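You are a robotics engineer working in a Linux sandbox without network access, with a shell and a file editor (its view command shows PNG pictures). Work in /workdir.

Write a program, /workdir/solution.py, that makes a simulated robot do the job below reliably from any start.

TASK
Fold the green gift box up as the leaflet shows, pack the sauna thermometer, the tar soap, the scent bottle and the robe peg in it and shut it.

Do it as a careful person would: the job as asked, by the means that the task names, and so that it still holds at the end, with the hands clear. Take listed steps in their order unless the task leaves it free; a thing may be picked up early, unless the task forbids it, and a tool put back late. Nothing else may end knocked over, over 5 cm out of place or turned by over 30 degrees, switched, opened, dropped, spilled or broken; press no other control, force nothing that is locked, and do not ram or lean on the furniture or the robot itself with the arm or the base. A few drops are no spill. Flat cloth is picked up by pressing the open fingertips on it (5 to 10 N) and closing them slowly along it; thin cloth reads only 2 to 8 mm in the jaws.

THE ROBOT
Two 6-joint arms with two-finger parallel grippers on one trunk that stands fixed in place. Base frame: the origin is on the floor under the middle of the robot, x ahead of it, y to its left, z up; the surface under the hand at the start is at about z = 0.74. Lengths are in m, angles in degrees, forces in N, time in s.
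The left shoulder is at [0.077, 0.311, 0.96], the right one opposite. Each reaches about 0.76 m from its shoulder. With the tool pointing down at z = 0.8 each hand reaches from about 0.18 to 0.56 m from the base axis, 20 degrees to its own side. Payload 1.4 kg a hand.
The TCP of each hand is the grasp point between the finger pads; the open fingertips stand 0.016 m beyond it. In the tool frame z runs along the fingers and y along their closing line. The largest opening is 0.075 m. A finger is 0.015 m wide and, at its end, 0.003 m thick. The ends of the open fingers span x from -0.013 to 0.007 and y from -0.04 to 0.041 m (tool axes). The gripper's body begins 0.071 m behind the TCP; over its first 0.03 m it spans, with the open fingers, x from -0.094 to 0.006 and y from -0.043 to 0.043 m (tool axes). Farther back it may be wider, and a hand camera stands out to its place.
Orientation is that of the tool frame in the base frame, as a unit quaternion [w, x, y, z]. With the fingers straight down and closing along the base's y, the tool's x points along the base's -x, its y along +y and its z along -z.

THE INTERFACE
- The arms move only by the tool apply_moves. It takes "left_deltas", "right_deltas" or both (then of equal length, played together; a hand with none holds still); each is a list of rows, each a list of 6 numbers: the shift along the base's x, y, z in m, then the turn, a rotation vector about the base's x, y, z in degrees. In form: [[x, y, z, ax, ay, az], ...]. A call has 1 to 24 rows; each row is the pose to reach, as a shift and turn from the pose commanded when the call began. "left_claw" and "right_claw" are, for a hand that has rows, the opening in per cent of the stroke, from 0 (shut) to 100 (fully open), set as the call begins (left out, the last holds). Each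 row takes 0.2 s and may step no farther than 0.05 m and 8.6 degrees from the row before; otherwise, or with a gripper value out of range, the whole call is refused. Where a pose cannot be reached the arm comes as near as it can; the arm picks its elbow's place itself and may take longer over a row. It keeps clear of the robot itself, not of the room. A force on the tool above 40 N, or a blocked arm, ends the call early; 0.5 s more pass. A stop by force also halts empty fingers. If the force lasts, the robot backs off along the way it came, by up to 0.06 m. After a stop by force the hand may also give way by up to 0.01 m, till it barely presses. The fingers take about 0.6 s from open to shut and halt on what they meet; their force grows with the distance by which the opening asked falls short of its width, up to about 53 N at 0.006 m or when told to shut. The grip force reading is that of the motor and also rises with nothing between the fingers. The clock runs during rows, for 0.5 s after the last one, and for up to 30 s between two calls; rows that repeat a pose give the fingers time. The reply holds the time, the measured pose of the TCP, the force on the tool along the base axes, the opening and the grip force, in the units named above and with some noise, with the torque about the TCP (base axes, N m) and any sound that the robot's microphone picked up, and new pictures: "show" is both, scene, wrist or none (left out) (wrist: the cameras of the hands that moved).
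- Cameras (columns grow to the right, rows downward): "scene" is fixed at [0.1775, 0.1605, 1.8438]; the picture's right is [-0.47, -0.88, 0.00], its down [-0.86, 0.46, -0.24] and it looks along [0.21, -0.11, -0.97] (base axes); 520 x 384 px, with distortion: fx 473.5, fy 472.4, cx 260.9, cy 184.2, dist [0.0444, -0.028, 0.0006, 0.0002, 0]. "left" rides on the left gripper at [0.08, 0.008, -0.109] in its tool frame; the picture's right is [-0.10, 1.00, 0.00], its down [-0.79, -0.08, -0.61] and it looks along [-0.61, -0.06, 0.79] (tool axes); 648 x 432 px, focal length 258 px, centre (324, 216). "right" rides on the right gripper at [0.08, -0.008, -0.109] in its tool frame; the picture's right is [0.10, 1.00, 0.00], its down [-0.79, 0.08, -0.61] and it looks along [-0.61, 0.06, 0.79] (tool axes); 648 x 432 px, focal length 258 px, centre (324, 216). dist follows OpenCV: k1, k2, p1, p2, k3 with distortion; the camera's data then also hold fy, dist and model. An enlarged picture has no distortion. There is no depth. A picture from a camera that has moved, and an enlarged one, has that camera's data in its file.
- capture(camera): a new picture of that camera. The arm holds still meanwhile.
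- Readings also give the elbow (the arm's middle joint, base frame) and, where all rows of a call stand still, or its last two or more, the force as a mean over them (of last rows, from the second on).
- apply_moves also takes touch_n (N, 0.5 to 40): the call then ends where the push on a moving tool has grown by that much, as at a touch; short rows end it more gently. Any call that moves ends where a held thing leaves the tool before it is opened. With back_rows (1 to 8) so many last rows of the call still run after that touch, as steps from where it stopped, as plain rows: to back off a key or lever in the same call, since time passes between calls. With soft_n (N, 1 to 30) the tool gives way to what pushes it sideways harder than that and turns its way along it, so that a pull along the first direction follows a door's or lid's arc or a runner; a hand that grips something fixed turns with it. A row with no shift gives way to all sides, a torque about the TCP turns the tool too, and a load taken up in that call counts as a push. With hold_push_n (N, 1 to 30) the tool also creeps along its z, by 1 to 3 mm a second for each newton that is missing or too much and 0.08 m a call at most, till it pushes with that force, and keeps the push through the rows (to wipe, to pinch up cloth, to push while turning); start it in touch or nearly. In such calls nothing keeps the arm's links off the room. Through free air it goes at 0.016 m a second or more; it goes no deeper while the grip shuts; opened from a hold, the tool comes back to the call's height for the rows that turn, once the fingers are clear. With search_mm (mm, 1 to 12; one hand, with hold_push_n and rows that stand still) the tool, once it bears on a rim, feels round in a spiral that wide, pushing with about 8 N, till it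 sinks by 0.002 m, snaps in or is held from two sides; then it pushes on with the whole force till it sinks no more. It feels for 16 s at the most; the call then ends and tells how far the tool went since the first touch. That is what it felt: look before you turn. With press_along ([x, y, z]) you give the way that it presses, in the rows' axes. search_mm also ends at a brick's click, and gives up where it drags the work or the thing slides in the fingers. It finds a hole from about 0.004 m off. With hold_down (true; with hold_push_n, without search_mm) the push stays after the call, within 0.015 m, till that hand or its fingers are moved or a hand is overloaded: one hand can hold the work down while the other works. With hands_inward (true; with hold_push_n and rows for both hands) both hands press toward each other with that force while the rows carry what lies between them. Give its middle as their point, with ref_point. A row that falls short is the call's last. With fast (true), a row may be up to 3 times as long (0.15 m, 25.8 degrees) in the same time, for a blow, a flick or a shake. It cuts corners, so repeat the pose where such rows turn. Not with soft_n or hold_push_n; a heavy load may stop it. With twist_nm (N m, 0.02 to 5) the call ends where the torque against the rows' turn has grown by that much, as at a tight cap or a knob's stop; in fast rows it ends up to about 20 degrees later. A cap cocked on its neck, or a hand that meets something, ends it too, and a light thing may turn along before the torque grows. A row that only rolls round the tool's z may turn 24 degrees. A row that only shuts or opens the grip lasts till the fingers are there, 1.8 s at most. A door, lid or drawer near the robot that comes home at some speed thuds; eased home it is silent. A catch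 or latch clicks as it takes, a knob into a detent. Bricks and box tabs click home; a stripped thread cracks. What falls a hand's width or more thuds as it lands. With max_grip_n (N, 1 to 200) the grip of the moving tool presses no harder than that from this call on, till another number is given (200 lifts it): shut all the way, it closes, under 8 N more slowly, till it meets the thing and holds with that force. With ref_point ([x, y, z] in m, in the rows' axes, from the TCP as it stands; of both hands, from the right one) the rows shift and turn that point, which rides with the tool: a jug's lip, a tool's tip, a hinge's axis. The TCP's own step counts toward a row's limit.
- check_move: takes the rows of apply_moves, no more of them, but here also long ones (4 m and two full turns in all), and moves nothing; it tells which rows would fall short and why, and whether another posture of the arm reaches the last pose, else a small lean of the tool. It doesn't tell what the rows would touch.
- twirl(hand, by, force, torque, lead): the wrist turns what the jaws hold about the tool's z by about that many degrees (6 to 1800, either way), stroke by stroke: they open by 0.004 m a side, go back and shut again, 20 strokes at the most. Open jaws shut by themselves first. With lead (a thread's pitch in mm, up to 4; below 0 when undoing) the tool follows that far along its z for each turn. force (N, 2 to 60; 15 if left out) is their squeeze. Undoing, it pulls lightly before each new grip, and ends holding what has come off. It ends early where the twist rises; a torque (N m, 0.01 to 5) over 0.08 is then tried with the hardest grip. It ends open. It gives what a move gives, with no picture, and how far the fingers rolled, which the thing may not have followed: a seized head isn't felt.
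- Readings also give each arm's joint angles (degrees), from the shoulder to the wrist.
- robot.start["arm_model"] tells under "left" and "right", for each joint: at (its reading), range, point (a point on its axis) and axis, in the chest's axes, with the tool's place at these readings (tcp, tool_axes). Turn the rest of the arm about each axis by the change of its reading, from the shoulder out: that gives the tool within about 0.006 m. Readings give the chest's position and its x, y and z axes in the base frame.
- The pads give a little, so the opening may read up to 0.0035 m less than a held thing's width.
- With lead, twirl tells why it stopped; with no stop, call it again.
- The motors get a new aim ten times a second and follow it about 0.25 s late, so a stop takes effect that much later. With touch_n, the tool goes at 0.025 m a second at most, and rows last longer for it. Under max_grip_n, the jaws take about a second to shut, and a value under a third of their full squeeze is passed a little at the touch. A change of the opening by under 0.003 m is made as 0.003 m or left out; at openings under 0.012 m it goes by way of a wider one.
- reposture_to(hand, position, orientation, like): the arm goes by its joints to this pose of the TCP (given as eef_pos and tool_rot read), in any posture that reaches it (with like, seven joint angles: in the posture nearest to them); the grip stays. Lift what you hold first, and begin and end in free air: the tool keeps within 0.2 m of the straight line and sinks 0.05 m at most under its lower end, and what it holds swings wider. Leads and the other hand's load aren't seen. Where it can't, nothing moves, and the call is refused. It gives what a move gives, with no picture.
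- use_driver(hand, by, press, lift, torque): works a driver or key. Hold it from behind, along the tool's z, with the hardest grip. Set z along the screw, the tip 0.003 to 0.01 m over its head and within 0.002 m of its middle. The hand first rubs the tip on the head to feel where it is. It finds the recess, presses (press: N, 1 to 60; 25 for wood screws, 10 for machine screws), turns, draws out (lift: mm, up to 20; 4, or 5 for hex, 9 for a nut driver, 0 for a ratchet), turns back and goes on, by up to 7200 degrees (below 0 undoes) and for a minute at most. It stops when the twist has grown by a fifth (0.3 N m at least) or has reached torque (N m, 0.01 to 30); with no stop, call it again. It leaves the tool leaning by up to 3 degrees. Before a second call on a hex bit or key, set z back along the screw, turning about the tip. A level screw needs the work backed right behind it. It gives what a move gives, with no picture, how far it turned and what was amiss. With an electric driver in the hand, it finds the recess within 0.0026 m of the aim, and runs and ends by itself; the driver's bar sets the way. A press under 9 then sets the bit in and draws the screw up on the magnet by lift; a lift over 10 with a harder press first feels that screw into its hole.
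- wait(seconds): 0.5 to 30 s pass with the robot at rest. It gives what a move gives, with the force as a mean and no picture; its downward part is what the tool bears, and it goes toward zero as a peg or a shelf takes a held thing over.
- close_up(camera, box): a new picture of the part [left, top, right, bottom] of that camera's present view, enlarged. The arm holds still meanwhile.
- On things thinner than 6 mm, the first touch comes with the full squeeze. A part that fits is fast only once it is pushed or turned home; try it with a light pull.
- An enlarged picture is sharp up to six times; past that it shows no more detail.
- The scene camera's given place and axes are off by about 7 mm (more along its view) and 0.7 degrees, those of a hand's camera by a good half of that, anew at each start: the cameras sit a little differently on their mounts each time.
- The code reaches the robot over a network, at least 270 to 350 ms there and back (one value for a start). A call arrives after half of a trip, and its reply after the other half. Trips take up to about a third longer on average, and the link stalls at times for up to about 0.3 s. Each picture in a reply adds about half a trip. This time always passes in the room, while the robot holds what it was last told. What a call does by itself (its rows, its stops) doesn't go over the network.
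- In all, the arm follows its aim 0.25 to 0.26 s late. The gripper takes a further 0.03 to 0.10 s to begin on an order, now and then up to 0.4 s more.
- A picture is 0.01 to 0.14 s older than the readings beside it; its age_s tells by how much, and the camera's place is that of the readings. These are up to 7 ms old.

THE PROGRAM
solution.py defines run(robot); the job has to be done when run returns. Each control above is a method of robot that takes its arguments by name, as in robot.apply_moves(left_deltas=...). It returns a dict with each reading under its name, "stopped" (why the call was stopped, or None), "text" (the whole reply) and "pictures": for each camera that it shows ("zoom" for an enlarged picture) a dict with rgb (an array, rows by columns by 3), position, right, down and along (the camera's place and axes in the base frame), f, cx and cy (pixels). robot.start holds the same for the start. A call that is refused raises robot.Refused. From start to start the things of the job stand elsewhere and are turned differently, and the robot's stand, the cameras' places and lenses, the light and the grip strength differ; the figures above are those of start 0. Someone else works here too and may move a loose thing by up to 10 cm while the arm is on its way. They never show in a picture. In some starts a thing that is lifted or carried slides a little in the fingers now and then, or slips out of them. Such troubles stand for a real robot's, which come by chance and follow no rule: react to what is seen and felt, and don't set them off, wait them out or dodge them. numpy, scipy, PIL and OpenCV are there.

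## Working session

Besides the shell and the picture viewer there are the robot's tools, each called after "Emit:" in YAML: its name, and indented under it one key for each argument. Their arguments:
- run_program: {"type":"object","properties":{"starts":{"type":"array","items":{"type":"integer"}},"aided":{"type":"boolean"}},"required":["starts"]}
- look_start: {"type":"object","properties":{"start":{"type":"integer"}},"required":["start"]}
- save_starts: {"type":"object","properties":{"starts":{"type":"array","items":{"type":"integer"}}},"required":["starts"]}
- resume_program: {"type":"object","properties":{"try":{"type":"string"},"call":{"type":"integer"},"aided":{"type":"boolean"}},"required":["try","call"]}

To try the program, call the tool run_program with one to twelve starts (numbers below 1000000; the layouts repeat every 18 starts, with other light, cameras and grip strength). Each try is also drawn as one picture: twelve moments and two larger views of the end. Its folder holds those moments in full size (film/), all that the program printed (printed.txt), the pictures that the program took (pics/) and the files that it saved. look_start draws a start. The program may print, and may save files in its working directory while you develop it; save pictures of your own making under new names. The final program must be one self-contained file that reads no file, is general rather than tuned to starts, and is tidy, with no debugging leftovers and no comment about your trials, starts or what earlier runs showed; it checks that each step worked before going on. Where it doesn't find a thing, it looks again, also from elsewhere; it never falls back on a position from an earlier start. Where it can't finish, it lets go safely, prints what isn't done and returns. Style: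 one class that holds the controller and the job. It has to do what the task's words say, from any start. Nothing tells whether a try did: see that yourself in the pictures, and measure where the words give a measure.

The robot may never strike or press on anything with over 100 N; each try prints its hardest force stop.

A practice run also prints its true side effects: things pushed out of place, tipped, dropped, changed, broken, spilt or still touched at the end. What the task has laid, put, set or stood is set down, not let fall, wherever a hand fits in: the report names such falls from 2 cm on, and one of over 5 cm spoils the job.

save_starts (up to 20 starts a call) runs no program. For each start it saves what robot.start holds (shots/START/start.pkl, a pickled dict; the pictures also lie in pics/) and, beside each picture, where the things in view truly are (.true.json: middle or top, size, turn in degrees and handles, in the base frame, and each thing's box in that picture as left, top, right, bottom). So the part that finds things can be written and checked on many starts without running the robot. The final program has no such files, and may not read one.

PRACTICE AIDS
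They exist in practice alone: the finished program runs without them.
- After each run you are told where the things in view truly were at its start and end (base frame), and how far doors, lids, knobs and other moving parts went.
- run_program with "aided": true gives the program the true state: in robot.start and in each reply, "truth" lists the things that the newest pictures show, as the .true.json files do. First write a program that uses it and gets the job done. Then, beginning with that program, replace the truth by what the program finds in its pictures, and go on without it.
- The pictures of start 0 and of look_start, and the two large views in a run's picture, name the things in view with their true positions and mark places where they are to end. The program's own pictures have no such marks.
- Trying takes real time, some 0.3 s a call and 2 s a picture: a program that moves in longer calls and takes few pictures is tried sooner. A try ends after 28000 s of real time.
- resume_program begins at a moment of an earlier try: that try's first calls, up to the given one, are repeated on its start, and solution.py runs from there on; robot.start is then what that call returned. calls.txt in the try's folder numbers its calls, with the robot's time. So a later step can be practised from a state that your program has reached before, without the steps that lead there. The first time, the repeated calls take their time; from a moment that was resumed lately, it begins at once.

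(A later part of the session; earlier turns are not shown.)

```bash
cd /workdir && cat src/30_see.py src/35_things.py
```

```text
    # ------------------------------------------------------------------ seeing the box

    @staticmethod
    def drawn(view, angles):
        """The mask of the box's green faces in a picture; view is the box frame in the camera's frame."""
        mask, frames = np.zeros((432, 648), np.uint8), list(panel_frames(angles).values())[1:]
        for number in np.argsort([frame[2] @ [*face.mean(0), 1] for frame, (face, _) in zip(frames, POLYGONS)]):
            frame, (face, cuts) = view @ frames[number], POLYGONS[number]
            for corners, colour in ((cuts, 0), (face[None] + Z * CARD * (frame[:3, 2] @ frame[:3, 3] < 0), 1)):
                pixels = np.clip(project(apply(frame, corners)) - .5, -4000, 4000) * 8
                cv2.fillPoly(mask, pixels.astype(np.int32), colour, shift=3)
        return mask

    @staticmethod
    def rim_pixels(view, angles, numbers, points):
        """Pixels of points on numbered panels, on the faces that are turned to the camera."""
        frames = (view @ np.array(list(panel_frames(angles).values())[1:]))[numbers]
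        facing = (frames[:, :3, 2] * frames[:, :3, 3]).sum(1, keepdims=True) < 0
        return project((frames[:, :3, :3] @ (points + facing * Z * CARD)[..., None])[..., 0] + frames[:, :3, 3])

    def outline(self, view, angles):
        """The rim points that lie on the box's outline in a picture, their pixels and outward normals."""
        mask, pixels = self.drawn(view, angles), self.rim_pixels(view, angles, RIM_PANEL, RIM)
        way = self.rim_pixels(view, angles, RIM_PANEL, RIM + RIM_WAY * .001) - pixels
        normals = way[:, ::-1] * [1, -1] / (np.linalg.norm(way, axis=1, keepdims=True) + 1e-9)
        steps = np.array([2.5, 4, 6])[:, None] * normals[:, None]
        ahead, behind = (~sample(mask, pixels[:, None] + sign * steps).any(1) for sign in (1, -1))
        normals[behind] *= -1
        keep = (ahead != behind) & in_picture(pixels) & (np.linalg.norm(way, axis=1) > .15)
        return RIM_PANEL[keep], RIM[keep], pixels[keep], normals[keep]

    @staticmethod
    def edge_strengths(photo, pixels, normals, steps):
        """How sharply green card gives way to table at each step along the normals."""
        if not hasattr(photo, 'green'):
            photo.green = cv2.GaussianBlur(greenness(photo.rgb), (0, 0), .7)
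            photo.red = cv2.GaussianBlur(photo.rgb[..., 0] - photo.rgb[..., 1], (0, 0), .6)
        spots = pixels[:, None] + normals[:, None] * steps[:, None]
        out = normals[:, None]
        rise = sample(photo.red, spots + out) - sample(photo.red, spots - out)
        card = sample(photo.green, spots - 3 * out) > .06
        table = sample(photo.green, spots + 3 * out) < -.02
        return rise * (card & table & in_picture(spots + 3 * out, 1))

    def fit(self, photos, scene, spread, most):
        """Fits the box's outline to photos.

        scene maps the unknowns, which are zero to within spread, to the box frame in each camera's frame
        and to the creases' angles. The outline may be off by most pixels. Gives the unknowns, their
        covariance and the number of points that fit.
        """
        values = np.zeros(len(spread))
        for reach in (reach for reach in (60, 45, 30, 20, 12, 8, 5, 3, 3) if reach <= most):
            views, angles = scene(values)
            matches = []
            for photo, view in zip(photos, views):
                numbers, points, pixels, normals = self.outline(view, angles)
                steps = np.arange(-reach, reach + .1, .5)
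                strength = (self.edge_strengths(photo, pixels, normals, steps) if len(points)
                            else np.zeros((0, len(steps))))
                best = np.clip(strength.argmax(1), 1, len(steps) - 2)
                low, peak, high = (strength[np.arange(len(best)), best + index] for index in (-1, 0, 1))
                offset = steps[best] + np.clip((low - high) / np.minimum(low - 2 * peak + high, -1e-6), -1, 1) / 4
                matches.append([part[peak > 8] for part in (numbers, points, pixels + normals * offset[:, None],
                                                            normals)])

            def misses(guess):
                views, angles = scene(guess)
                return np.concatenate([((target - self.rim_pixels(view, angles, numbers, points)) * normals).sum(1)
                                       for view, (numbers, points, target, normals) in zip(views, matches)])

            miss = misses(values)
            slopes = np.array([(miss - misses(values + step)) * 100 for step in np.diag(spread) / 100]).T
            for _ in range(4):
                weight = 1 / (1 + (miss / max(.6, reach / 5)) ** 2)
                normal = slopes.T @ (slopes * weight[:, None]) + np.eye(len(spread))
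                values = values + spread * np.linalg.solve(normal, slopes.T @ (weight * miss) - values / spread)
                miss = misses(values)
        return values, np.linalg.inv(normal) * np.outer(spread, spread), int((np.abs(miss) < 1).sum())

    def fit_blank(self, photo, box, most=60):
        """Finds the flat blank in the camera's own frame; gives the number of points that fit."""
        guess = inverse(self.camera(photo)) @ box

        def scene(values):
            return [pose(rotation(values[3:]), values[:3]) @ guess], {}

        values, photo.doubt, count = self.fit([photo], scene, np.repeat([.02, 6], 3), most)
        photo.view = scene(values)[0][0]
        return count

    def from_above(self, photo, image, height=0):
        """An image of a photo's size laid out on the table, and which cells it shows."""
        points = apply(inverse(self.camera(photo)), GRID + Z * height)
        pixels = np.clip(project(points), -99, 999)
        free = sample(self.unhidden(photo), pixels) > 0
        return sample(image, pixels), in_picture(pixels) & free & (points[..., 2] > .05)

    def steep(self, photo):
        """The cells on which a photo looks down steeply."""
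        eye = self.camera(photo)[:3, 3]
        return eye[2] - TABLE > .48 * np.linalg.norm(eye - GRID, axis=2)

    def unhidden(self, photo):
        """The mask of the pixels that the hand's own gripper leaves free."""
        if not hasattr(photo, 'free'):
            photo.free = np.ones((432, 648), np.uint8)
            photo.free[305:, 185:490] = 0
            for side in (-1, 1):
                finger = [(x, side * (photo.width / 2 + y), TIP[2, 3] - depth)
                          for depth, thick in ((-.003, .006), (.03, .014), (.05, .024), (.075, .03))
                          for x in (.009, -.009 - 1.2 * depth) for y in (-.003, thick)]
                corners = project(apply(inverse(self.arms[photo.hand].mount), finger))
                cv2.fillConvexPoly(photo.free, cv2.convexHull(corners.astype(np.int32)), 0)
        return photo.free

    def share(self, photos, colour, height=0):
        """For each cell, in what share of the photos it shows a colour, and in how many it is seen."""
        votes = views = 0
        for photo in photos:
            green, warm = greenness(photo.rgb), warmth(photo.rgb)
            shows = {'green': green > .08, 'white': (np.abs(green) < .08) & (warm < .075),
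                     'table': (green < -.015) & (green > -.13) & (warm > .085)}[colour]
            shows, seen = self.from_above(photo, shows.astype(np.float32), height)
            votes, views = votes + shows * seen, views + seen
        return (votes / (views + .5)).astype(np.float32), views

    def find_leaflet(self, photos):
        """The leaflet's frame, or None."""
        rows = [(self.share(photos, colour, apply(LEAFLET_LEAN, [0, 0, up])[2])[0],
                 apply(LEAFLET_LEAN, [[0, y, up] for y in places]) + X * ahead)
                for (ahead, up), colour, places in LEAFLET_ROWS]
        found, best = None, .4 * sum(len(points) for _, points in rows)
        for yaw in np.arange(-90, 91, 1.5):
            score = 0
            for image, points in rows:
                for down, right in apply(pose(rotation(Z * yaw)), points)[:, :2] / CELL:
                    score = score + cv2.warpAffine(image, np.array([[1, 0, -right], [0, 1, -down]]), (400, 250))
            if score.max() > best:
                found, best = on_table(*GRID.reshape(-1, 3)[score.argmax(), :2], yaw) @ LEAFLET_LEAN, score.max()
        return found

    def map_table(self, photos):
        """Notes for each cell how far it is from anything that is neither table nor the blank."""
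        for photo in photos:
            self.bare |= (self.share([photo], 'table')[0] > .4) & self.steep(photo)
        blank = cv2.dilate(self.footprint(self.first_box, {}), np.ones((7, 7)))
        table = ndimage.binary_closing(self.bare | (blank > 0), iterations=2)
        labels = ndimage.label(ndimage.binary_opening(table, iterations=3))[0]
        table = labels == labels[cells(self.first_box[:3, 3])]
        if self.leaflet is not None:
            behind = apply(LEAFLET_LEAN @ inverse(self.leaflet), GRID)
            table &= (behind[..., 0] < 0) | (np.abs(behind[..., 1]) > LEAFLET[1, 1])
        self.room = ndimage.distance_transform_edt(np.pad(ndimage.binary_fill_holes(table), 1))[1:-1, 1:-1] * CELL

    @staticmethod
    def footprint(box, angles, names=PANELS):
        """The cells of the table that these panels cover."""
        mask = np.zeros(GRID.shape[:2], np.uint8)
        frames = panel_frames(angles)
        for name in names:
            corners = apply(box @ frames[name], np.pad(PANELS[name].outline, ((0, 0), (0, 1))))
            cv2.fillPoly(mask, [np.round((corners - GRID[0, 0])[:, 1::-1] / CELL).astype(np.int32)], 1)
        return mask

    def survey(self, further=False):
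        """Photos of the whole table from both hands; further ones are taken from elsewhere."""
        photos = []
        for x, y, yaw, tilt in SURVEYS[further]:
            goals = {hand: tool([x, y * side, TABLE + .26], yaw * side, tilt, yaw * side) for hand, side in SIDE.items()}
            goals = {hand: goal if self.reaches(hand, goal) else self.rest(hand) for hand, goal in goals.items()}
            self.travel(goals, {L: 0, R: 0}, hold=2)
            photos += [self.photo(L), self.photo(R)]
        return photos

    def find_blank(self, photos):
        """The flat blank's pose, or None."""
        evidence = np.sign(self.share(photos, 'green')[0] - self.share(photos, 'table')[0])
        scores = []
        for yaw in range(0, 360, 4):
            mask = self.footprint(on_table(*GRID[125, 200, :2], yaw), {})[35:216, 110:291]
            score = cv2.filter2D(evidence, -1, 2. * mask - cv2.dilate(mask, np.ones((9, 9))))
            scores.append((score.max() / mask.sum(), yaw, GRID.reshape(-1, 3)[score.argmax()]))
        best = max(scores, key=lambda entry: entry[0])
        other = max((entry for entry in scores if abs((entry[1] - best[1]) % 360 - 180) < 30),
                    key=lambda entry: entry[0])
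        found, most = None, 150
        for _, yaw, place in (best, other):
            counts = [self.fit_blank(photo, on_table(*place[:2], yaw)) for photo in photos[:4]]
            if sum(counts) > most:
                most, photo = sum(counts), photos[np.argmax(counts)]
                box = self.camera(photo) @ photo.view
                found = on_table(*box[:2, 3], heading(box[:, 0]))
        return found

    # ------------------------------------------------------------------ calibration

    def sight_fingertips(self, hand):
        """Notes the directions in which the hand's camera sees its open fingertips."""
        arm = self.arms[hand]
        picture = self.robot.close_up(camera=arm.name, box=[216, 130, 432, 274])['pictures']['zoom']
        image = cv2.GaussianBlur(self.straightened(hand, picture), (0, 0), .75)
        centre = np.array([image.shape[1] - picture['cx'] if self.mirrored else picture['cx'], picture['cy']])
        zoom = picture['f'] / FOCAL
        arm.apexes = np.array([(APEX + Y * arm.width / 2) * [1, side, 1] for side in (-1, 1)])
        arm.sights = []
        for column, row in centre + (project(apply(inverse(arm.mount), arm.apexes)) - CENTRE) * zoom:
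            left, top = int(max(0, column - 24 * zoom)), int(max(0, row - 24 * zoom))
            window = image[top:int(row + 34 * zoom), left:int(column + 24 * zoom)]
            grey = (np.abs(greenness(window)) < .09) & (window[..., 1] < 1.45 * arm.white[1] + 12)
            labels = ndimage.label(ndimage.binary_opening(grey, np.ones((3, 3))))[0]
            rows, columns = np.nonzero(labels == np.bincount(labels[-1], labels[-1] > 0).argmax())
            apex = [left + columns[rows < rows.min() + 2.5 * zoom].mean() + .5, top + rows.min()]
            arm.sights.append((apex - centre) / zoom + CENTRE)

    def blank_photos(self, hand, count, chance):
        """Photos of the flat blank from varied postures of one arm."""
        photos, side = [], SIDE[hand]
        spots = (tool(apply(self.box, [0, y, .07]), -60 * side, tilt, -60 * side)
                 for tilt in (0, 20, 40) for y in (.07, .15, 0, .22, -.05, .28))
        self.travel({hand: next((spot for spot in spots if self.reaches(hand, spot, .03)), self.rest(hand))},
                    {hand: STROKE}, hold=2)
        self.sight_fingertips(hand)
        for _ in range(3000):
            place = apply(self.box, chance.uniform([-.13, -.12, .07], [.13, .22, .13]))
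            goal = tool(place, chance.uniform(-135, 45) * side, chance.uniform(0, 35), chance.uniform(0, 360))
            if place[1] * side < -.12 or not self.reaches(hand, goal, .035):
                continue
            view = inverse(goal @ inverse(TIP) @ self.arms[hand].mount) @ self.box
            pixels = self.outline(view, {})[2]
            if (pixels[:, 1] < 230).sum() < 170:
                continue
            if self.attempt(partial(self.travel, {hand: goal}, {hand: 0}, hold=2)):
                photos.append(self.photo(hand))
            if len(photos) == count:
                break
        self.park(hand)
        return photos

    def calibrate(self, photos, most):
        """Finds the joints' offsets, the cameras' mounts, the arms' bases and the blank's pose.

        Gives how many of the photos then agree.
        """
        box = self.box
        photos = [photo for photo in photos if self.fit_blank(photo, box, most) > 80]
        spread = np.r_[np.tile(np.repeat([2.5, .0045, .45, .005], [6, 3, 3, 3]), 2), .05, .05, 10]
        least = np.diag(np.repeat([.0005, .09], 3) ** 2)
        whiten = [np.linalg.inv(np.linalg.cholesky(.3 * photo.doubt + least)) for photo in photos]

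        def misses(scaled):
            values = scaled * spread
            self.box = box @ pose(rotation(Z * values[32]), (*values[30:32], 0))
            parts = [scaled]
            for hand, own in ((L, values[:15]), (R, values[15:30])):
                arm = self.arms[hand]
                arm.joints = arm.joints + own[:6] - arm.offset
                arm.offset, arm.base = own[:6], shift(*own[12:])
                arm.mount = MOUNT[hand] @ pose(rotation(own[9:12]), own[6:9])
                parts.append((project(apply(inverse(arm.mount), arm.apexes)) - arm.sights).ravel() / .26)
            for photo, weights in zip(photos, whiten):
                error = photo.view @ inverse(self.box) @ self.camera(photo)
                parts.append(weights @ np.r_[error[:3, 3], rotvec(error)])
            return np.concatenate(parts)

        def slopes(scaled):
            return np.array([misses(scaled + step) - misses(scaled - step) for step in np.eye(33) * .01]).T / .02

        best = least_squares(misses, np.zeros(33), slopes, loss='soft_l1', max_nfev=40)
        self.last_errors = np.abs(misses(best.x)[41:]).reshape(-1, 6).max(1)
        return (self.last_errors < 10).sum()

    # ------------------------------------------------------------------ following the box

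    def evidence(self, photo):
        """For each pixel, from 1 for green card to -1 for anything else; grippers count as 0."""
        green = greenness(photo.rgb)
        gripper = (np.abs(green) < .05) & (warmth(photo.rgb) < .04) & (photo.rgb[..., 1] < 1.6 * self.arms[photo.hand].white[1])
        green = np.clip((green - .04) / .06, -1, 1)
        return (green + cv2.dilate(green, cv2.getStructuringElement(cv2.MORPH_CROSS, (3, 3)))) / 2 * self.unhidden(photo) * ~gripper

    def measure(self, photos, names):
        """Notes the box's pose and the angles of the named creases."""
        views = [inverse(self.camera(photo)) @ self.box for photo in photos]
        evidence = list(map(self.evidence, photos))
        first, ways = np.array([0., 0, 0] + [self.angles[name] for name in names]), np.eye(3 + len(names))
        trades = [ways[3 + names.index(PANELS[name].parent)] - 1.3 * way for name, way in zip(names, ways[3:])
                  if PANELS[name].parent in names and 'ear' not in name]

        def state(values):
            move = pose(rotation(Z * values[2] / 2.5), (*values[:2] / 1000, 0))
            return move, {**self.angles, **dict(zip(names, values[3:]))}

        def cover(values):
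            move, angles = state(values)
            return (sum(image[self.drawn(view @ move, angles) > 0].sum() for view, image in zip(views, evidence))
                    - 15 * np.sqrt(np.abs(values - first)).sum())

        def climb(values, steps, ways):
            best = cover(values)
            for step, way, sign in product(steps, ways, (1, -1)):
                while (better := cover(values + sign * step * way)) > best:
                    values, best = values + sign * step * way, better
            return values

        def scene(changes):
            move, angles = state(values + changes[:len(values)])
            slips = changes[len(values):].reshape(-1, 6)
            return [pose(rotation(slip[3:]), slip[:3]) @ view @ move for slip, view in zip(slips, views)], angles

        def scan(values, *groups):
            chosen = [np.isin(['x', 'y', 'yaw', *names], group) for group in groups]
            if np.sum(chosen) < sum(map(len, groups)):
                return values
            angles = product(range(-48 * (groups[0][0] in EARS), 126, 6 * len(groups)), repeat=len(groups))
            return max([values] + [np.select(chosen, choice, values) for choice in angles], key=cover)

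        def settle(values):
            for _ in range(2):
                values = climb(values, (24, 12, 6, 3), ways[:3])
                for groups in (*CHAINS, *([[name]] for name in names)):
                    values = scan(values, *groups)
                values = climb(values, (8, 4, 2), [*ways, *trades])
            return values

        starts = np.unique([first, *(scan(first, *groups) for groups in CHAINS)], axis=0)
        values = max(map(settle, starts), key=cover)
        spread = np.r_[np.full(len(values), 4.), np.tile(np.repeat([.0007, .15], 3), len(photos))]
        move, self.angles = state(values + self.fit(photos, scene, spread, 8)[0][:len(values)])
        self.box = self.box @ move

    def check_box(self, hand):
        """Makes sure that the box still lies where it was last seen."""
        before = self.box
        self.measure([self.photo(hand)], ())
        seen, self.box = self.box, before
        if apart(before, seen)[0] > .015:
            raise RuntimeError('the box is not where it was')

    def observe(self):
        """Looks at the box with both hands and notes its pose and its creases' angles."""
        def view(hand, x, y, yaws):
            views = (self.over_box([x, y + out * SIDE[hand], up], -yaw * SIDE[hand])
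                     for out in (0, .04, -.04, .08, .12) for up in (.17, .14) for yaw in yaws)
            return next((view for view in views if self.reaches(hand, view, .02)), self.rest(hand))

        upright, raised = self.angles['front wall'] > 70, 'lid' in self.loose
        ears = any(name in EARS for name in self.loose)
        self.travel({L: view(L, 0, -.04 if upright and not raised else -.12, (80, 50)),
                     R: view(R, 0, .34 if raised else .22 if ears else .26, (80, 50))},
                    dict.fromkeys(SIDE, 0 if ears else STROKE), hold=2)
        photos = [self.photo(L), self.photo(R)]
        if 'wall top' in self.loose:
            self.travel({L: view(L, .05, .01, (0, 20))}, hold=2)
            photos.append(self.photo(L))
        self.measure(photos, self.loose)

    # ------------------------------------------------------------------ seeing the things

    @staticmethod
    def toned(photo):
        """Where a photo shows green card, and its tones with wood in place of the card."""
        if not hasattr(photo, 'card'):
            photo.card = np.float32(greenness(photo.rgb) > .04)
            photo.tones = tones(np.where(photo.card[..., None], WOOD, photo.rgb))
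        return photo.card, photo.tones

    def likeness(self, look, photo, guesses, blur, distance):
        """How well a photo shows a thing's looks at each guess (x, y, yaw), with details under blur left out."""
        (card, image), grain = self.toned(photo), distance / FOCAL
        image = cv2.GaussianBlur(image, (0, 0), blur / grain)
        known = sample(cv2.GaussianBlur(look.image, (0, 0), 1000 * np.hypot(blur, .8 * grain)), look.spots)
        sin, cos = sincos(guesses[:, 2])
        turns = np.array([[cos, sin], [-sin, cos]]).transpose(2, 0, 1) * np.diag(self.flip)[:2, None]
        points = look.points[:, :2] @ turns + guesses[:, None, :2]
        points = np.dstack([points, np.broadcast_to(TABLE + look.points[:, 2], points.shape[:2])])
        pixels = np.clip(project(apply(inverse(self.camera(photo)), points)), -99, 999)
        seen, card = np.float32(in_picture(pixels) * sample(self.unhidden(photo), pixels)), sample(card, pixels)
        weights = (seen * look.weights)[..., None]
        weights /= weights.sum(1, keepdims=True) + 1e-6
        found, known = ((part - (part * weights).sum(1, keepdims=True)) * np.sqrt(weights)
                        for part in (sample(image, pixels), known))
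        match = 2 * (found * known).sum((1, 2)) / ((found ** 2 + known ** 2).sum((1, 2)) + .004)
        match += .1 * card[:, ~look.own].mean(1) - .7 * np.maximum(card[:, look.own].mean(1) - .1, 0)
        return match * np.minimum(.4 + .8 * seen[:, look.own].mean(1), 1)

    def refine(self, name, photo, guess):
        """The likeness and the guess (x, y, yaw) at which a photo shows the thing best, near a first guess."""
        steps = np.array(list(product((-1, 0, 1), (-1, 0, 1), (0,) if THINGS[name].round else (-1500, 0, 1500))))
        eye = apply(inverse(on_table(*guess) @ self.flip), self.camera(photo)[:3, 3])
        look = looks(THINGS[name], eye, 2)
        for size in (.004, .004, .003, .002, .0012, .0007, .0004):
            scores = self.likeness(look, photo, guess + steps * size, .001 + .6 * size, np.linalg.norm(eye))
            guess = guess + steps[scores.argmax()] * size
        return scores.max(), guess

    def spin(self, model, photo, guess):
        """A guess turned about the thing's dial to where the rest of the thing fits best."""
        look, hub = looks(model, Z, 3), apply(on_table(*guess), [*model.dial, 0])
        look.weights *= np.linalg.norm(look.points[:, :2] - model.dial, axis=1) > .028
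        guesses = np.array([[*(hub[:2] - rotation(Z * yaw)[:2, :2] @ model.dial), yaw] for yaw in range(0, 360, 4)])
        distance = np.linalg.norm(self.camera(photo)[:3, 3] - hub)
        return guesses[self.likeness(look, photo, guesses, .001, distance).argmax()]

    def spot_thing(self, name, photo, area):
        """The likeness and the guess (x, y, yaw) at which a photo shows the thing best, in an area of cells."""
        model, eye, light = THINGS[name], self.camera(photo)[:3, 3], self.toned(photo)[1][..., 0]
        contrast = cv2.GaussianBlur(np.abs(light - cv2.blur(light, (61, 61))), (0, 0), 7)
        contrast, seen = self.from_above(photo, contrast, .022)
        contrast = (contrast * (seen & area & self.steep(photo)))[::2, ::2].ravel()
        if not contrast.any():
            return 0, np.zeros(3)
        places = GRID[::2, ::2, :2].reshape(-1, 2)[np.argsort(-contrast)[:min(1000, np.count_nonzero(contrast))]]
        guesses = np.array([[*place, yaw] for place in places for yaw in range(0, 1 if model.round else 360, 15)])
        look = looks(model, Z, 5)
        scores = np.concatenate([self.likeness(look, photo, part, .0025, 1.25 * (eye[2] - TABLE))
                                 for part in np.array_split(guesses, 1 + len(guesses) // 2000)])
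        found = []
        for _ in range(5):
            guess = guesses[scores.argmax()]
            scores[(np.abs(guesses - guess) < [.02, .02, 40]).all(1)] = -1
            found.append(self.refine(name, photo, guess))
        score, guess = max(found, key=lambda entry: entry[0])
        return score, self.refine(name, photo, self.spin(model, photo, guess))[1] if model.dial else guess

    def find_thing(self, name, photos, around=None):
        """The thing's pose on the table or around a place, or None."""
        area = self.room > 0 if around is None else np.linalg.norm(GRID - around, axis=2) < .14
        for other, place in self.things.items():
            if other != name and place is not None:
                area &= np.linalg.norm(GRID - place[:3, 3], axis=2) > .03
        scores, guesses = map(np.array, zip(*(self.spot_thing(name, photo, area) for photo in photos)))
        near = np.linalg.norm(guesses[:, None, :2] - guesses[:, :2], axis=2) < .03
        best = np.argmax(near @ np.maximum(scores - .66, 0) ** 2 + scores / 1000)
        self.last_score = scores[best]
        return on_table(*guesses[best]) if scores[best] > .68 else None

    def search(self, names, photos=None):
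        """Notes where these things lie; those that one survey doesn't show are sought in others."""
        photos = photos or self.survey()
        for further in (True, False, None):
            self.things.update({name: self.find_thing(name, photos) for name in names})
            names = [name for name in names if self.things[name] is None]
            if not names or further is None:
                break
            photos = self.survey(further)
            self.map_table(photos)
        if names:
            raise Unfinished(f'the {names[0]} is nowhere to be seen')
```

```bash
cd /workdir && cat src/40_handle.py src/70_job.py src/90_run.py
```

```text
    # ------------------------------------------------------------------ placing the box

    def over_box(self, place, yaw=0, tilt=0, toward=0):
        """A hand's pose at a place in the box frame; the turns count from the box's far side."""
        return self.box @ tool(place, yaw + 180, tilt, toward + 180)

    def outermost_aims(self, station):
        """The hands and their aims that need the most room at a station."""
        for name, recipe in EDGES.items():
            if recipe.station == station:
                nip, sweep = self.crease(name, *recipe.nip[1:]), self.crease(name, *recipe.sweep[1:])
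                yield from ((recipe.nip[0], self.pad(nip, -1, -.018, CARD, .065, roll, (0, -22))) for roll in (3, -26))
                yield recipe.sweep[0], self.pad(sweep, 1, sweep.length + .008, 0, STROKE, recipe.rolls[0], (0, -1))
                yield OTHER[recipe.sweep[0]], pushing(self.holding(recipe), -Z * recipe.force)
        for name, (hand, _) in EARS.items():
            if name.split()[0] + ' ears' == station:
                yield from ((hand, self.at_ear(name, *where)) for where in ((-45, 0, .022), (-15,), (0,), (30,), (90,), (150,)))
                yield OTHER[hand], pushing(self.steadying(OTHER[hand]), -Z * 15)

    def lack_of_room(self, hand, aim):
        """How much room a hand lacks at an aim: to the leaflet, to the platform or in its own joints."""
        joints = self.solve(hand, aim[0], spare=3)
        if joints is None:
            return .05
        return max(.012 - self.off_leaflet(self.body(hand, joints)),
                   1.5 * (.02 - self.off_platform(hand, self.ahead(hand, joints, aim[1]))),
                   (joints[2] - 150) / 500, (45 - joints[2]) / 1000,
                   (apart(self.forward(hand, joints), aim[0])[1] - 6) / 1000)

    def plan_station(self, station):
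        """The pose nearest to the wished one at which the box rests on the table and the hands have room."""
        (wish, angles), now = STATIONS[station], self.box
        frames = panel_frames(angles)
        corners = np.vstack([apply(frames[name], face) for name, (face, _) in zip(PANELS, POLYGONS)])
        props = [(x, y, 0) for x, y in (*product((-.08, .08), (-.07, .07)), (0, .2), (0, -.17))]
        changes = (np.array(list(np.ndindex(31, 21, 9))) - [22, 10, 4]) * [.005, .015, 4]
        costs = ((changes / (.01, .03, 4)) ** 2).sum(1)
        best, least = None, np.inf
        for cost, change in zip(np.sort(costs), changes[np.argsort(costs)]):
            self.box = on_table(*wish + change)
            lacks = chain([.022 - self.room[cells(apply(self.box, props))].min(),
                           .008 - self.off_leaflet(np.pad(apply(self.box, corners), ((0, 0), (0, 1))))],
                          starmap(self.lack_of_room, self.outermost_aims(station)))
            while cost < least and (lack := next(lacks, None)) is not None:
                cost += (max(lack, 0) / .0015) ** 2
            if cost < least:
                best, least = self.box, cost
        self.box = now
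        return best

    def plan_slide(self, hand, end):
        """A pose in the box frame at which a hand can slide the flat blank to its end pose, or None."""
        halfway = blend(self.box, end, .5)
        spots = (.26, .22, .17) if hand == R else (-.04,) if self.angles['front wall'] > 10 else (-.15, -.1, -.04)
        for tilt, y, x in product((0, 20, 35), spots, (0, -.05, .05)):
            place = apply(halfway, [x, y, CARD + .007 * sincos(tilt)[0]])
            yaw = heading(place - SHOULDER[hand])
            touch = inverse(halfway) @ tool(place, yaw, tilt, yaw)
            if all(self.reaches(hand, box @ touch, .025) and self.room[cells((box @ touch)[:3, 3])] > .015
                   for box in (self.box, end)):
                return touch
        return None

    def slide_blank(self, target):
        """Slides the flat blank toward a pose under the shut fingertips, of both hands if they reach."""
        distance, angle = apart(self.box, target)
        most = min(1.2, .13 / (distance + .004 * angle))
        for hands, part in product(((L, R), (L,), (R,)), (most, most / 2, most / 4)):
            end = blend(self.box, target, part)
            touches = {hand: self.plan_slide(hand, end) for hand in hands}
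            if all(touch is not None for touch in touches.values()):
                break
        else:
            raise RuntimeError('no hand can slide the box')
        starts, ends = ({hand: box @ touch for hand, touch in touches.items()} for box in (self.box, end))
        shifts = {hand: (ends[hand] - starts[hand])[:3, 3] for hand in hands}
        longest = np.linalg.norm(list(shifts.values()), axis=1).max()
        presses = {hand: -Z * (2 + 4 * np.linalg.norm(shifts[hand]) / longest) for hand in hands}
        forces = {hand: presses[hand] + 3.2 * shifts[hand] / longest for hand in hands}
        self.approach(starts, dict.fromkeys(hands, 0))
        self.move({hand: [lifted(starts[hand], .004), pushing(starts[hand], presses[hand])] for hand in hands},
                  step=.02, ramp=3)
        self.move({hand: [pushing(blend(self.box, end, part) @ touches[hand], forces[hand]) for part in (0, .25, .5, .75, 1)]
                   for hand in hands}, step=.008, turn=3, hold=1)
        self.box = blend(self.box, end, .8)
        self.move({hand: [pushing(aim, presses[hand]), aim, self.raised(hand, aim, .07)] for hand, aim in ends.items()},
                  step=.02)

    def wall_grip(self, name, *where):
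        """A hand's pose astride a wall that stands."""
        sin, cos = sincos(self.angles[name])
        return self.pad(self.crease(name, *where), 1, .024 * cos / sin - .003 * (name == 'front wall'), .024, 0, 0)[0]

    def shift_box(self, target):
        """Slides the box toward a pose, by one of its walls where a hand can grip one."""
        walls = ['front wall'] if self.angles['inner wall'] > 75 else [name for name in SIDES_UP if self.angles[name] > 70]
        for part, lean, hand, wall, along, finger in product((1, .5, .25), (0, 17, -17), SIDE, walls, (0, -.045, .045), (1, -1)):
            start, end = self.wall_grip(wall, along, finger, lean), blend(self.box, target, part)
            stops = [blend(self.box, end, part) @ inverse(self.box) @ start for part in (0, .33, .67, 1)]
            if all(self.reaches(hand, lifted(stop, up), .005) for stop in stops[::3] for up in (0, .04)):
                break
        else:
            return self.slide_blank(target)
        self.approach({hand: start}, {hand: .03})
        self.go(hand, start)
        self.go(hand, start, jaw=0, grip=25, hold=2)
        self.go(hand, *stops, step=.015, turn=3, hold=1)
        self.box = end
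        self.go(hand, stops[-1], stops[-1], jaw=.028, grip=200, hold=2)
        self.go(hand, self.raised(hand, stops[-1], .08), step=.02)

    def place_box(self, station):
        target = self.stations[station]
        self.achieve(None, lambda: self.shift_box(target), lambda: np.less(apart(self.box, target), (.006, 2.5)).all(), 8)

    def approach(self, aims, jaws):
        """Brings hands over their aims at the box; a hand with no aim goes aside."""
        height = max(.07, self.headroom())
        self.travel({hand: self.raised(hand, aims[hand], height) if hand in aims else self.rest(hand)
                     for hand in SIDE}, jaws, hold=1)
        self.check_box(next(iter(aims)))

    # ------------------------------------------------------------------ handling the things

    def packed(self, name):
        x, y, _ = apply(inverse(self.box), self.things[name][:3, 3])
        return abs(x) < .1 and abs(y) < .08 and self.angles['inner wall'] > 60

    def free_room(self, name):
        """For each cell, how much room the thing would have there."""
        room = np.minimum(self.room, ndimage.distance_transform_edt(1 - self.footprint(self.box, self.angles)) * CELL)
        for other, place in self.things.items():
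            if other != name:
                room = np.minimum(room, np.linalg.norm(GRID - place[:3, 3], axis=2) - THINGS[other].radius)
        return room - THINGS[name].radius

    def plan_carry(self, name, targets, lift, tilts):
        """The best hand, its pose in the thing's frame, the thing's goal and the lift, or None."""
        model, place, plans = THINGS[name], self.things[name], []
        for tilt, yaw, hand in product(tilts, range(0, 360, 30 if model.round else 180), SIDE):
            def reachable(frame):
                return all(self.reaches(hand, lifted(frame @ grip, up)) for up in (0, lift))

            grip = tool(model.grip + Z * .007 * abs(sincos(tilt)[0]), yaw, tilt, yaw)
            if np.linalg.norm(place[:3, 3] - SHOULDER[hand]) < .62 and reachable(place):
                twist = np.abs(self.solve(hand, place @ grip) - self.arms[hand].home)[5] / 400
                for cost, spot, turn in targets(hand):
                    goal = pose(rotation(Z * (turn - yaw)), spot)
                    if reachable(goal):
                        plans.append((cost + abs(tilt) / 100 + twist, hand, grip, goal, lift))
                        break
        return min(plans, key=lambda plan: plan[0])[1:] if plans else None

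    def plan_pull(self, name):
        """The hand, and its pose on top of a thing that no hand can grip."""
        top = apply(self.things[name], THINGS[name].grip * [2, 0, 0] + Z * THINGS[name].top)
        for tilt, hand, turn in product((20, 0, -20, 30, -35, 40, 50), SIDE, (0, -25, 25, -50, 50)):
            yaw = heading(top - SHOULDER[hand]) + turn
            touch = tool(top, yaw, tilt, yaw) @ shift(-.007 * np.sign(tilt), 0, 0)
            if self.reaches(hand, touch, 0) and self.reaches(hand, lifted(touch, .04), 0):
                return hand, inverse(self.things[name]) @ touch, None, .04
        raise Unfinished(f'the {name} lies out of reach')

    def pull(self, name, hand, touch):
        """Draws a thing nearer under the shut fingertips."""
        start = self.things[name][:3, 3]
        room = self.free_room(name)

        def cost(end):
            squeeze = np.maximum(.01 - room[cells(np.linspace(start, end, 8)[2:])], 0)
            return abs(np.linalg.norm(end - SHOULDER[hand]) - .42) + 4 * squeeze.mean() + 4 * squeeze[-1]

        ends = [start + rotation(Z * turn) @ X * far for turn in range(0, 360, 15) for far in (.06, .1, .14, .18)]
        end = next(end for end in sorted(ends, key=cost) + [start] if self.reaches(hand, shift(*end - start) @ touch, 0))
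        aim, drag = shift(*end - start) @ touch, 1.5 * unit(end - start + Z * 1e-4)
        self.go(hand, lifted(touch, .006), touch, pushing(touch, -4 * Z), jaw=0, ramp=2)
        self.go(hand, pushing(touch, drag - 4 * Z), pushing(aim, drag - 4 * Z), aim, lifted(aim, .04), step=.01)
        self.things[name] = shift(*end - start) @ self.things[name]

    def carry(self, name, hand, grip, goal, lift):
        model, start = THINGS[name], self.things[name] @ grip
        self.go(hand, lifted(start, .03), start, jaw=model.width + .026, step=.008, hold=1)
        if self.tip(hand)[2, 3] > start[2, 3] + .007:
            self.go(hand, lifted(start, .04))
            raise RuntimeError(f'a finger has come down on the {name}')
        self.go(hand, start, jaw=0, grip=25, hold=3)
        if abs(self.arms[hand].width - model.width) > .007:
            raise RuntimeError(f'the {name} is not in the fingers')
        grip = lifted(grip, self.tip(hand)[2, 3] - start[2, 3])
        end = goal @ grip
        self.go(hand, lifted(start, lift))
        self.travel({hand: lifted(end, lift)}, height=end[2, 3] - TABLE + lift, grip=None, step=.025, hold=2)
        self.things[name] = goal
        self.set_down(hand, shift(*-self.slip(name, hand, grip)) @ end)

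    def slip(self, name, hand, grip):
        """How far a held thing is seen to be from where the fingers should hold it."""
        due = self.tip(hand) @ inverse(grip)
        score, seen = self.refine(name, self.photo(hand, due[2, 3] - TABLE), np.r_[due[:2, 3], heading(due[:, 0])])
        self.last_score = score
        return np.r_[seen[:2] - due[:2, 3], 0] * (score > .58)

    def set_down(self, hand, end):
        """Lowers a held thing till it stands, a little aside if it meets something on the way, and lets it go."""
        for aside in ((0, 0), (0, -.005), (0, .005), (.005, 0), (-.005, 0), (0, 0)):
            spot = shift(*self.box[:3, :2] @ aside) @ end
            self.go(hand, lifted(spot, .033), lifted(spot, .008), step=.012, hold=1)
            if self.tip(hand)[2, 3] < end[2, 3] + .017:
                break
            self.go(hand, lifted(spot, .033))
        self.go(hand, pushing(spot, -2 * Z), step=.004, hold=1)
        self.go(hand, spot, jaw=self.arms[hand].width + .009, grip=200, hold=2)
        self.go(hand, lifted(spot, .03), self.raised(hand, spot, .08), step=.012)

    def parking(self, name, hand):
        """Free spots off the box's way for a thing: the cost, the place and the hand's yaw there."""
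        reach = np.linalg.norm(GRID - SHOULDER[hand], axis=2)
        cost = (np.linalg.norm(GRID - self.things[name][:3, 3], axis=2) / 4 + 3 * np.maximum(reach - .42, 0)
                + 8 * np.maximum(.05 - self.free_room(name), 0) + 9 * (reach < .27)
                + 9 * ((GRID[..., 0] < .29) & (np.abs(GRID[..., 1]) < .53))
                + 20 * np.maximum(THINGS[name].radius + .055 - self.aside, 0))[::5, ::5].ravel()
        places = GRID[::5, ::5].reshape(-1, 3)
        return [(cost[index], places[index], heading(places[index] - SHOULDER[hand])) for index in np.argsort(cost)[:25]]

    def hover(self, name, hand, grip, lift):
        """Brings a hand down over a thing by stages; tells whether the thing still lies as it was planned for."""
        planned = self.things[name]
        for height in (.09, .045):
            self.travel({hand: self.raised(hand, self.things[name] @ grip, height), OTHER[hand]: self.rest(OTHER[hand])},
                        {hand: STROKE}, hold=2)
            self.look_at(name, hand)
            if (np.greater(apart(planned, self.things[name]), (.02, 15)).any()
                    or any(self.solve(hand, lifted(self.things[name] @ grip, up)) is None for up in (0, lift))):
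                return False
        return True

    def bring(self, name, slot=None):
        """Takes a thing to its slot, else to a free spot, else draws it nearer; it is looked at before and after."""
        for _ in range(4):
            hand, grip, goal, lift = (slot and self.plan_carry(name, slot, .066, (0, 15))
                                      or self.plan_carry(name, cache(partial(self.parking, name)), .042, (0, -15, 15, 30, -30, 40))
                                      or self.plan_pull(name))
            if self.hover(name, hand, grip, lift):
                break
        else:
            raise RuntimeError(f'the {name} is seen in another place each time')
        if goal is None:
            self.pull(name, hand, self.things[name] @ grip)
        else:
            self.carry(name, hand, grip, goal, lift)
        self.go(hand, self.raised(hand, self.goal(hand), .12), jaw=STROKE, hold=2)
        self.look_at(name, hand)

    def look_at(self, name, hand):
        """Notes where a thing lies that should be under a hand."""
        place, over = self.find_thing(name, [self.photo(hand)], self.things[name][:3, 3]), self.goal(hand)
        if place is None:
            self.search([name])
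            self.travel({hand: over, OTHER[hand]: self.rest(OTHER[hand])}, {hand: STROKE})
        else:
            self.things[name] = place

    def clear_table(self):
        """Moves the things aside that lie where the box will be worked on."""
        stops = [self.box, *self.stations.values()]
        used = sum(self.footprint(blend(start, end, part), angles) for part in (.25, .5, .75, 1)
                   for start, end, (_, angles) in zip(stops, stops[1:], STATIONS.values()))
        self.aside = ndimage.distance_transform_edt(used == 0) * CELL

        def margin(name):
            return self.aside[cells(self.things[name][:3, 3])] - THINGS[name].radius

        for name in sorted(THINGS, key=margin, reverse=True):
            self.achieve(f'the {name} is in the way', lambda: self.bring(name), lambda: margin(name) > .035, look=False)

    def pack(self, name):
        def slot(hand):
            yaw = heading(-self.box[:, 0]) - (0 if THINGS[name].round else 90 * SIDE[hand])
            return [(0, apply(self.box, [*SLOTS[name], CARD]), yaw)]

        def done():
            place = inverse(self.box) @ self.things[name]
            askew = 0 if THINGS[name].round else abs(place[0, 0])
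            return np.linalg.norm(place[:2, 3] - SLOTS[name]) < .014 and askew < .3

        self.loose = []
        self.achieve(f'the {name} is not packed', lambda: self.bring(name, slot), done)

    # ------------------------------------------------------------------ the job

    def attempt(self, act):
        """Does something, and lets go if it goes wrong; tells whether it went well."""
        try:
            act()
            return True
        except RuntimeError as trouble:
            self.note(trouble)
            self.let_go()
            return False

    def insist(self, act):
        if not any(self.attempt(act) for _ in range(3)):
            raise Unfinished('the arms are hindered')

    def achieve(self, failure, act, done, tries=5, look=True):
        """Acts and looks again till something is done; with no failure named, the job goes on without it."""
        for _ in range(tries):
            if done():
                return
            self.attempt(act)
            if look:
                self.insist(self.observe)
        if failure and not done():
            raise Unfinished(failure)

    def note(self, trouble):
        print('Trying again:', trouble)

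    def locate_blank(self):
        """Finds the blank and the leaflet roughly; gives the photos that show them."""
        for further in (False, True, False):
            survey = self.survey(further)
            self.box = self.find_blank(survey)
            if self.box is not None:
                self.leaflet = self.find_leaflet(survey)
                return survey
        raise Unfinished('the flat box is nowhere to be seen')

    def look_around(self):
        """Finds the blank, calibrates the arms on it, and maps the table."""
        survey = self.locate_blank()
        if self.box[1, 1] > 0:
            self.leaflet = None
            self.set_up_arms(mirrored=True)
            self.let_go()
            survey = self.locate_blank()
        chance = np.random.default_rng(0)
        for last in (False, False, True):
            self.park(L, R)
            photos = [photo for hand in SIDE for photo in self.blank_photos(hand, 10, chance)]
            agreeing = [self.calibrate(photos, most) for most in (60, 30, 8)]
            if agreeing[-1] >= 17 or last:
                break
            survey = self.locate_blank()
        self.first_box, self.leaflet = self.box, self.find_leaflet(survey)
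        self.map_table(survey + photos)
        self.search(list(THINGS), survey)
        self.stations = {station: self.plan_station(station) for station in STATIONS}

    def steps(self):
        return [self.look_around, self.clear_table, self.observe,
                partial(self.fold_edge, 'far side'), partial(self.fold_edge, 'near side'),
                partial(self.fold_ears, 'far'), partial(self.fold_ears, 'near'), self.fold_front,
                partial(self.fold_edge, 'far wing'), partial(self.fold_edge, 'near wing'), partial(self.fold_edge, 'flap'),
                partial(self.place_box, 'lid'), *(partial(self.pack, name) for name in THINGS),
                self.close_lid, self.press_front, partial(self.park, L, R)]

    def run(self):
        try:
            for step in self.steps():
                self.insist(step)
        except (Unfinished, self.robot.Refused) as trouble:
            self.let_go()
            print('The job is not finished:', trouble)


def run(robot):
    BoxPacker(robot).run()
```

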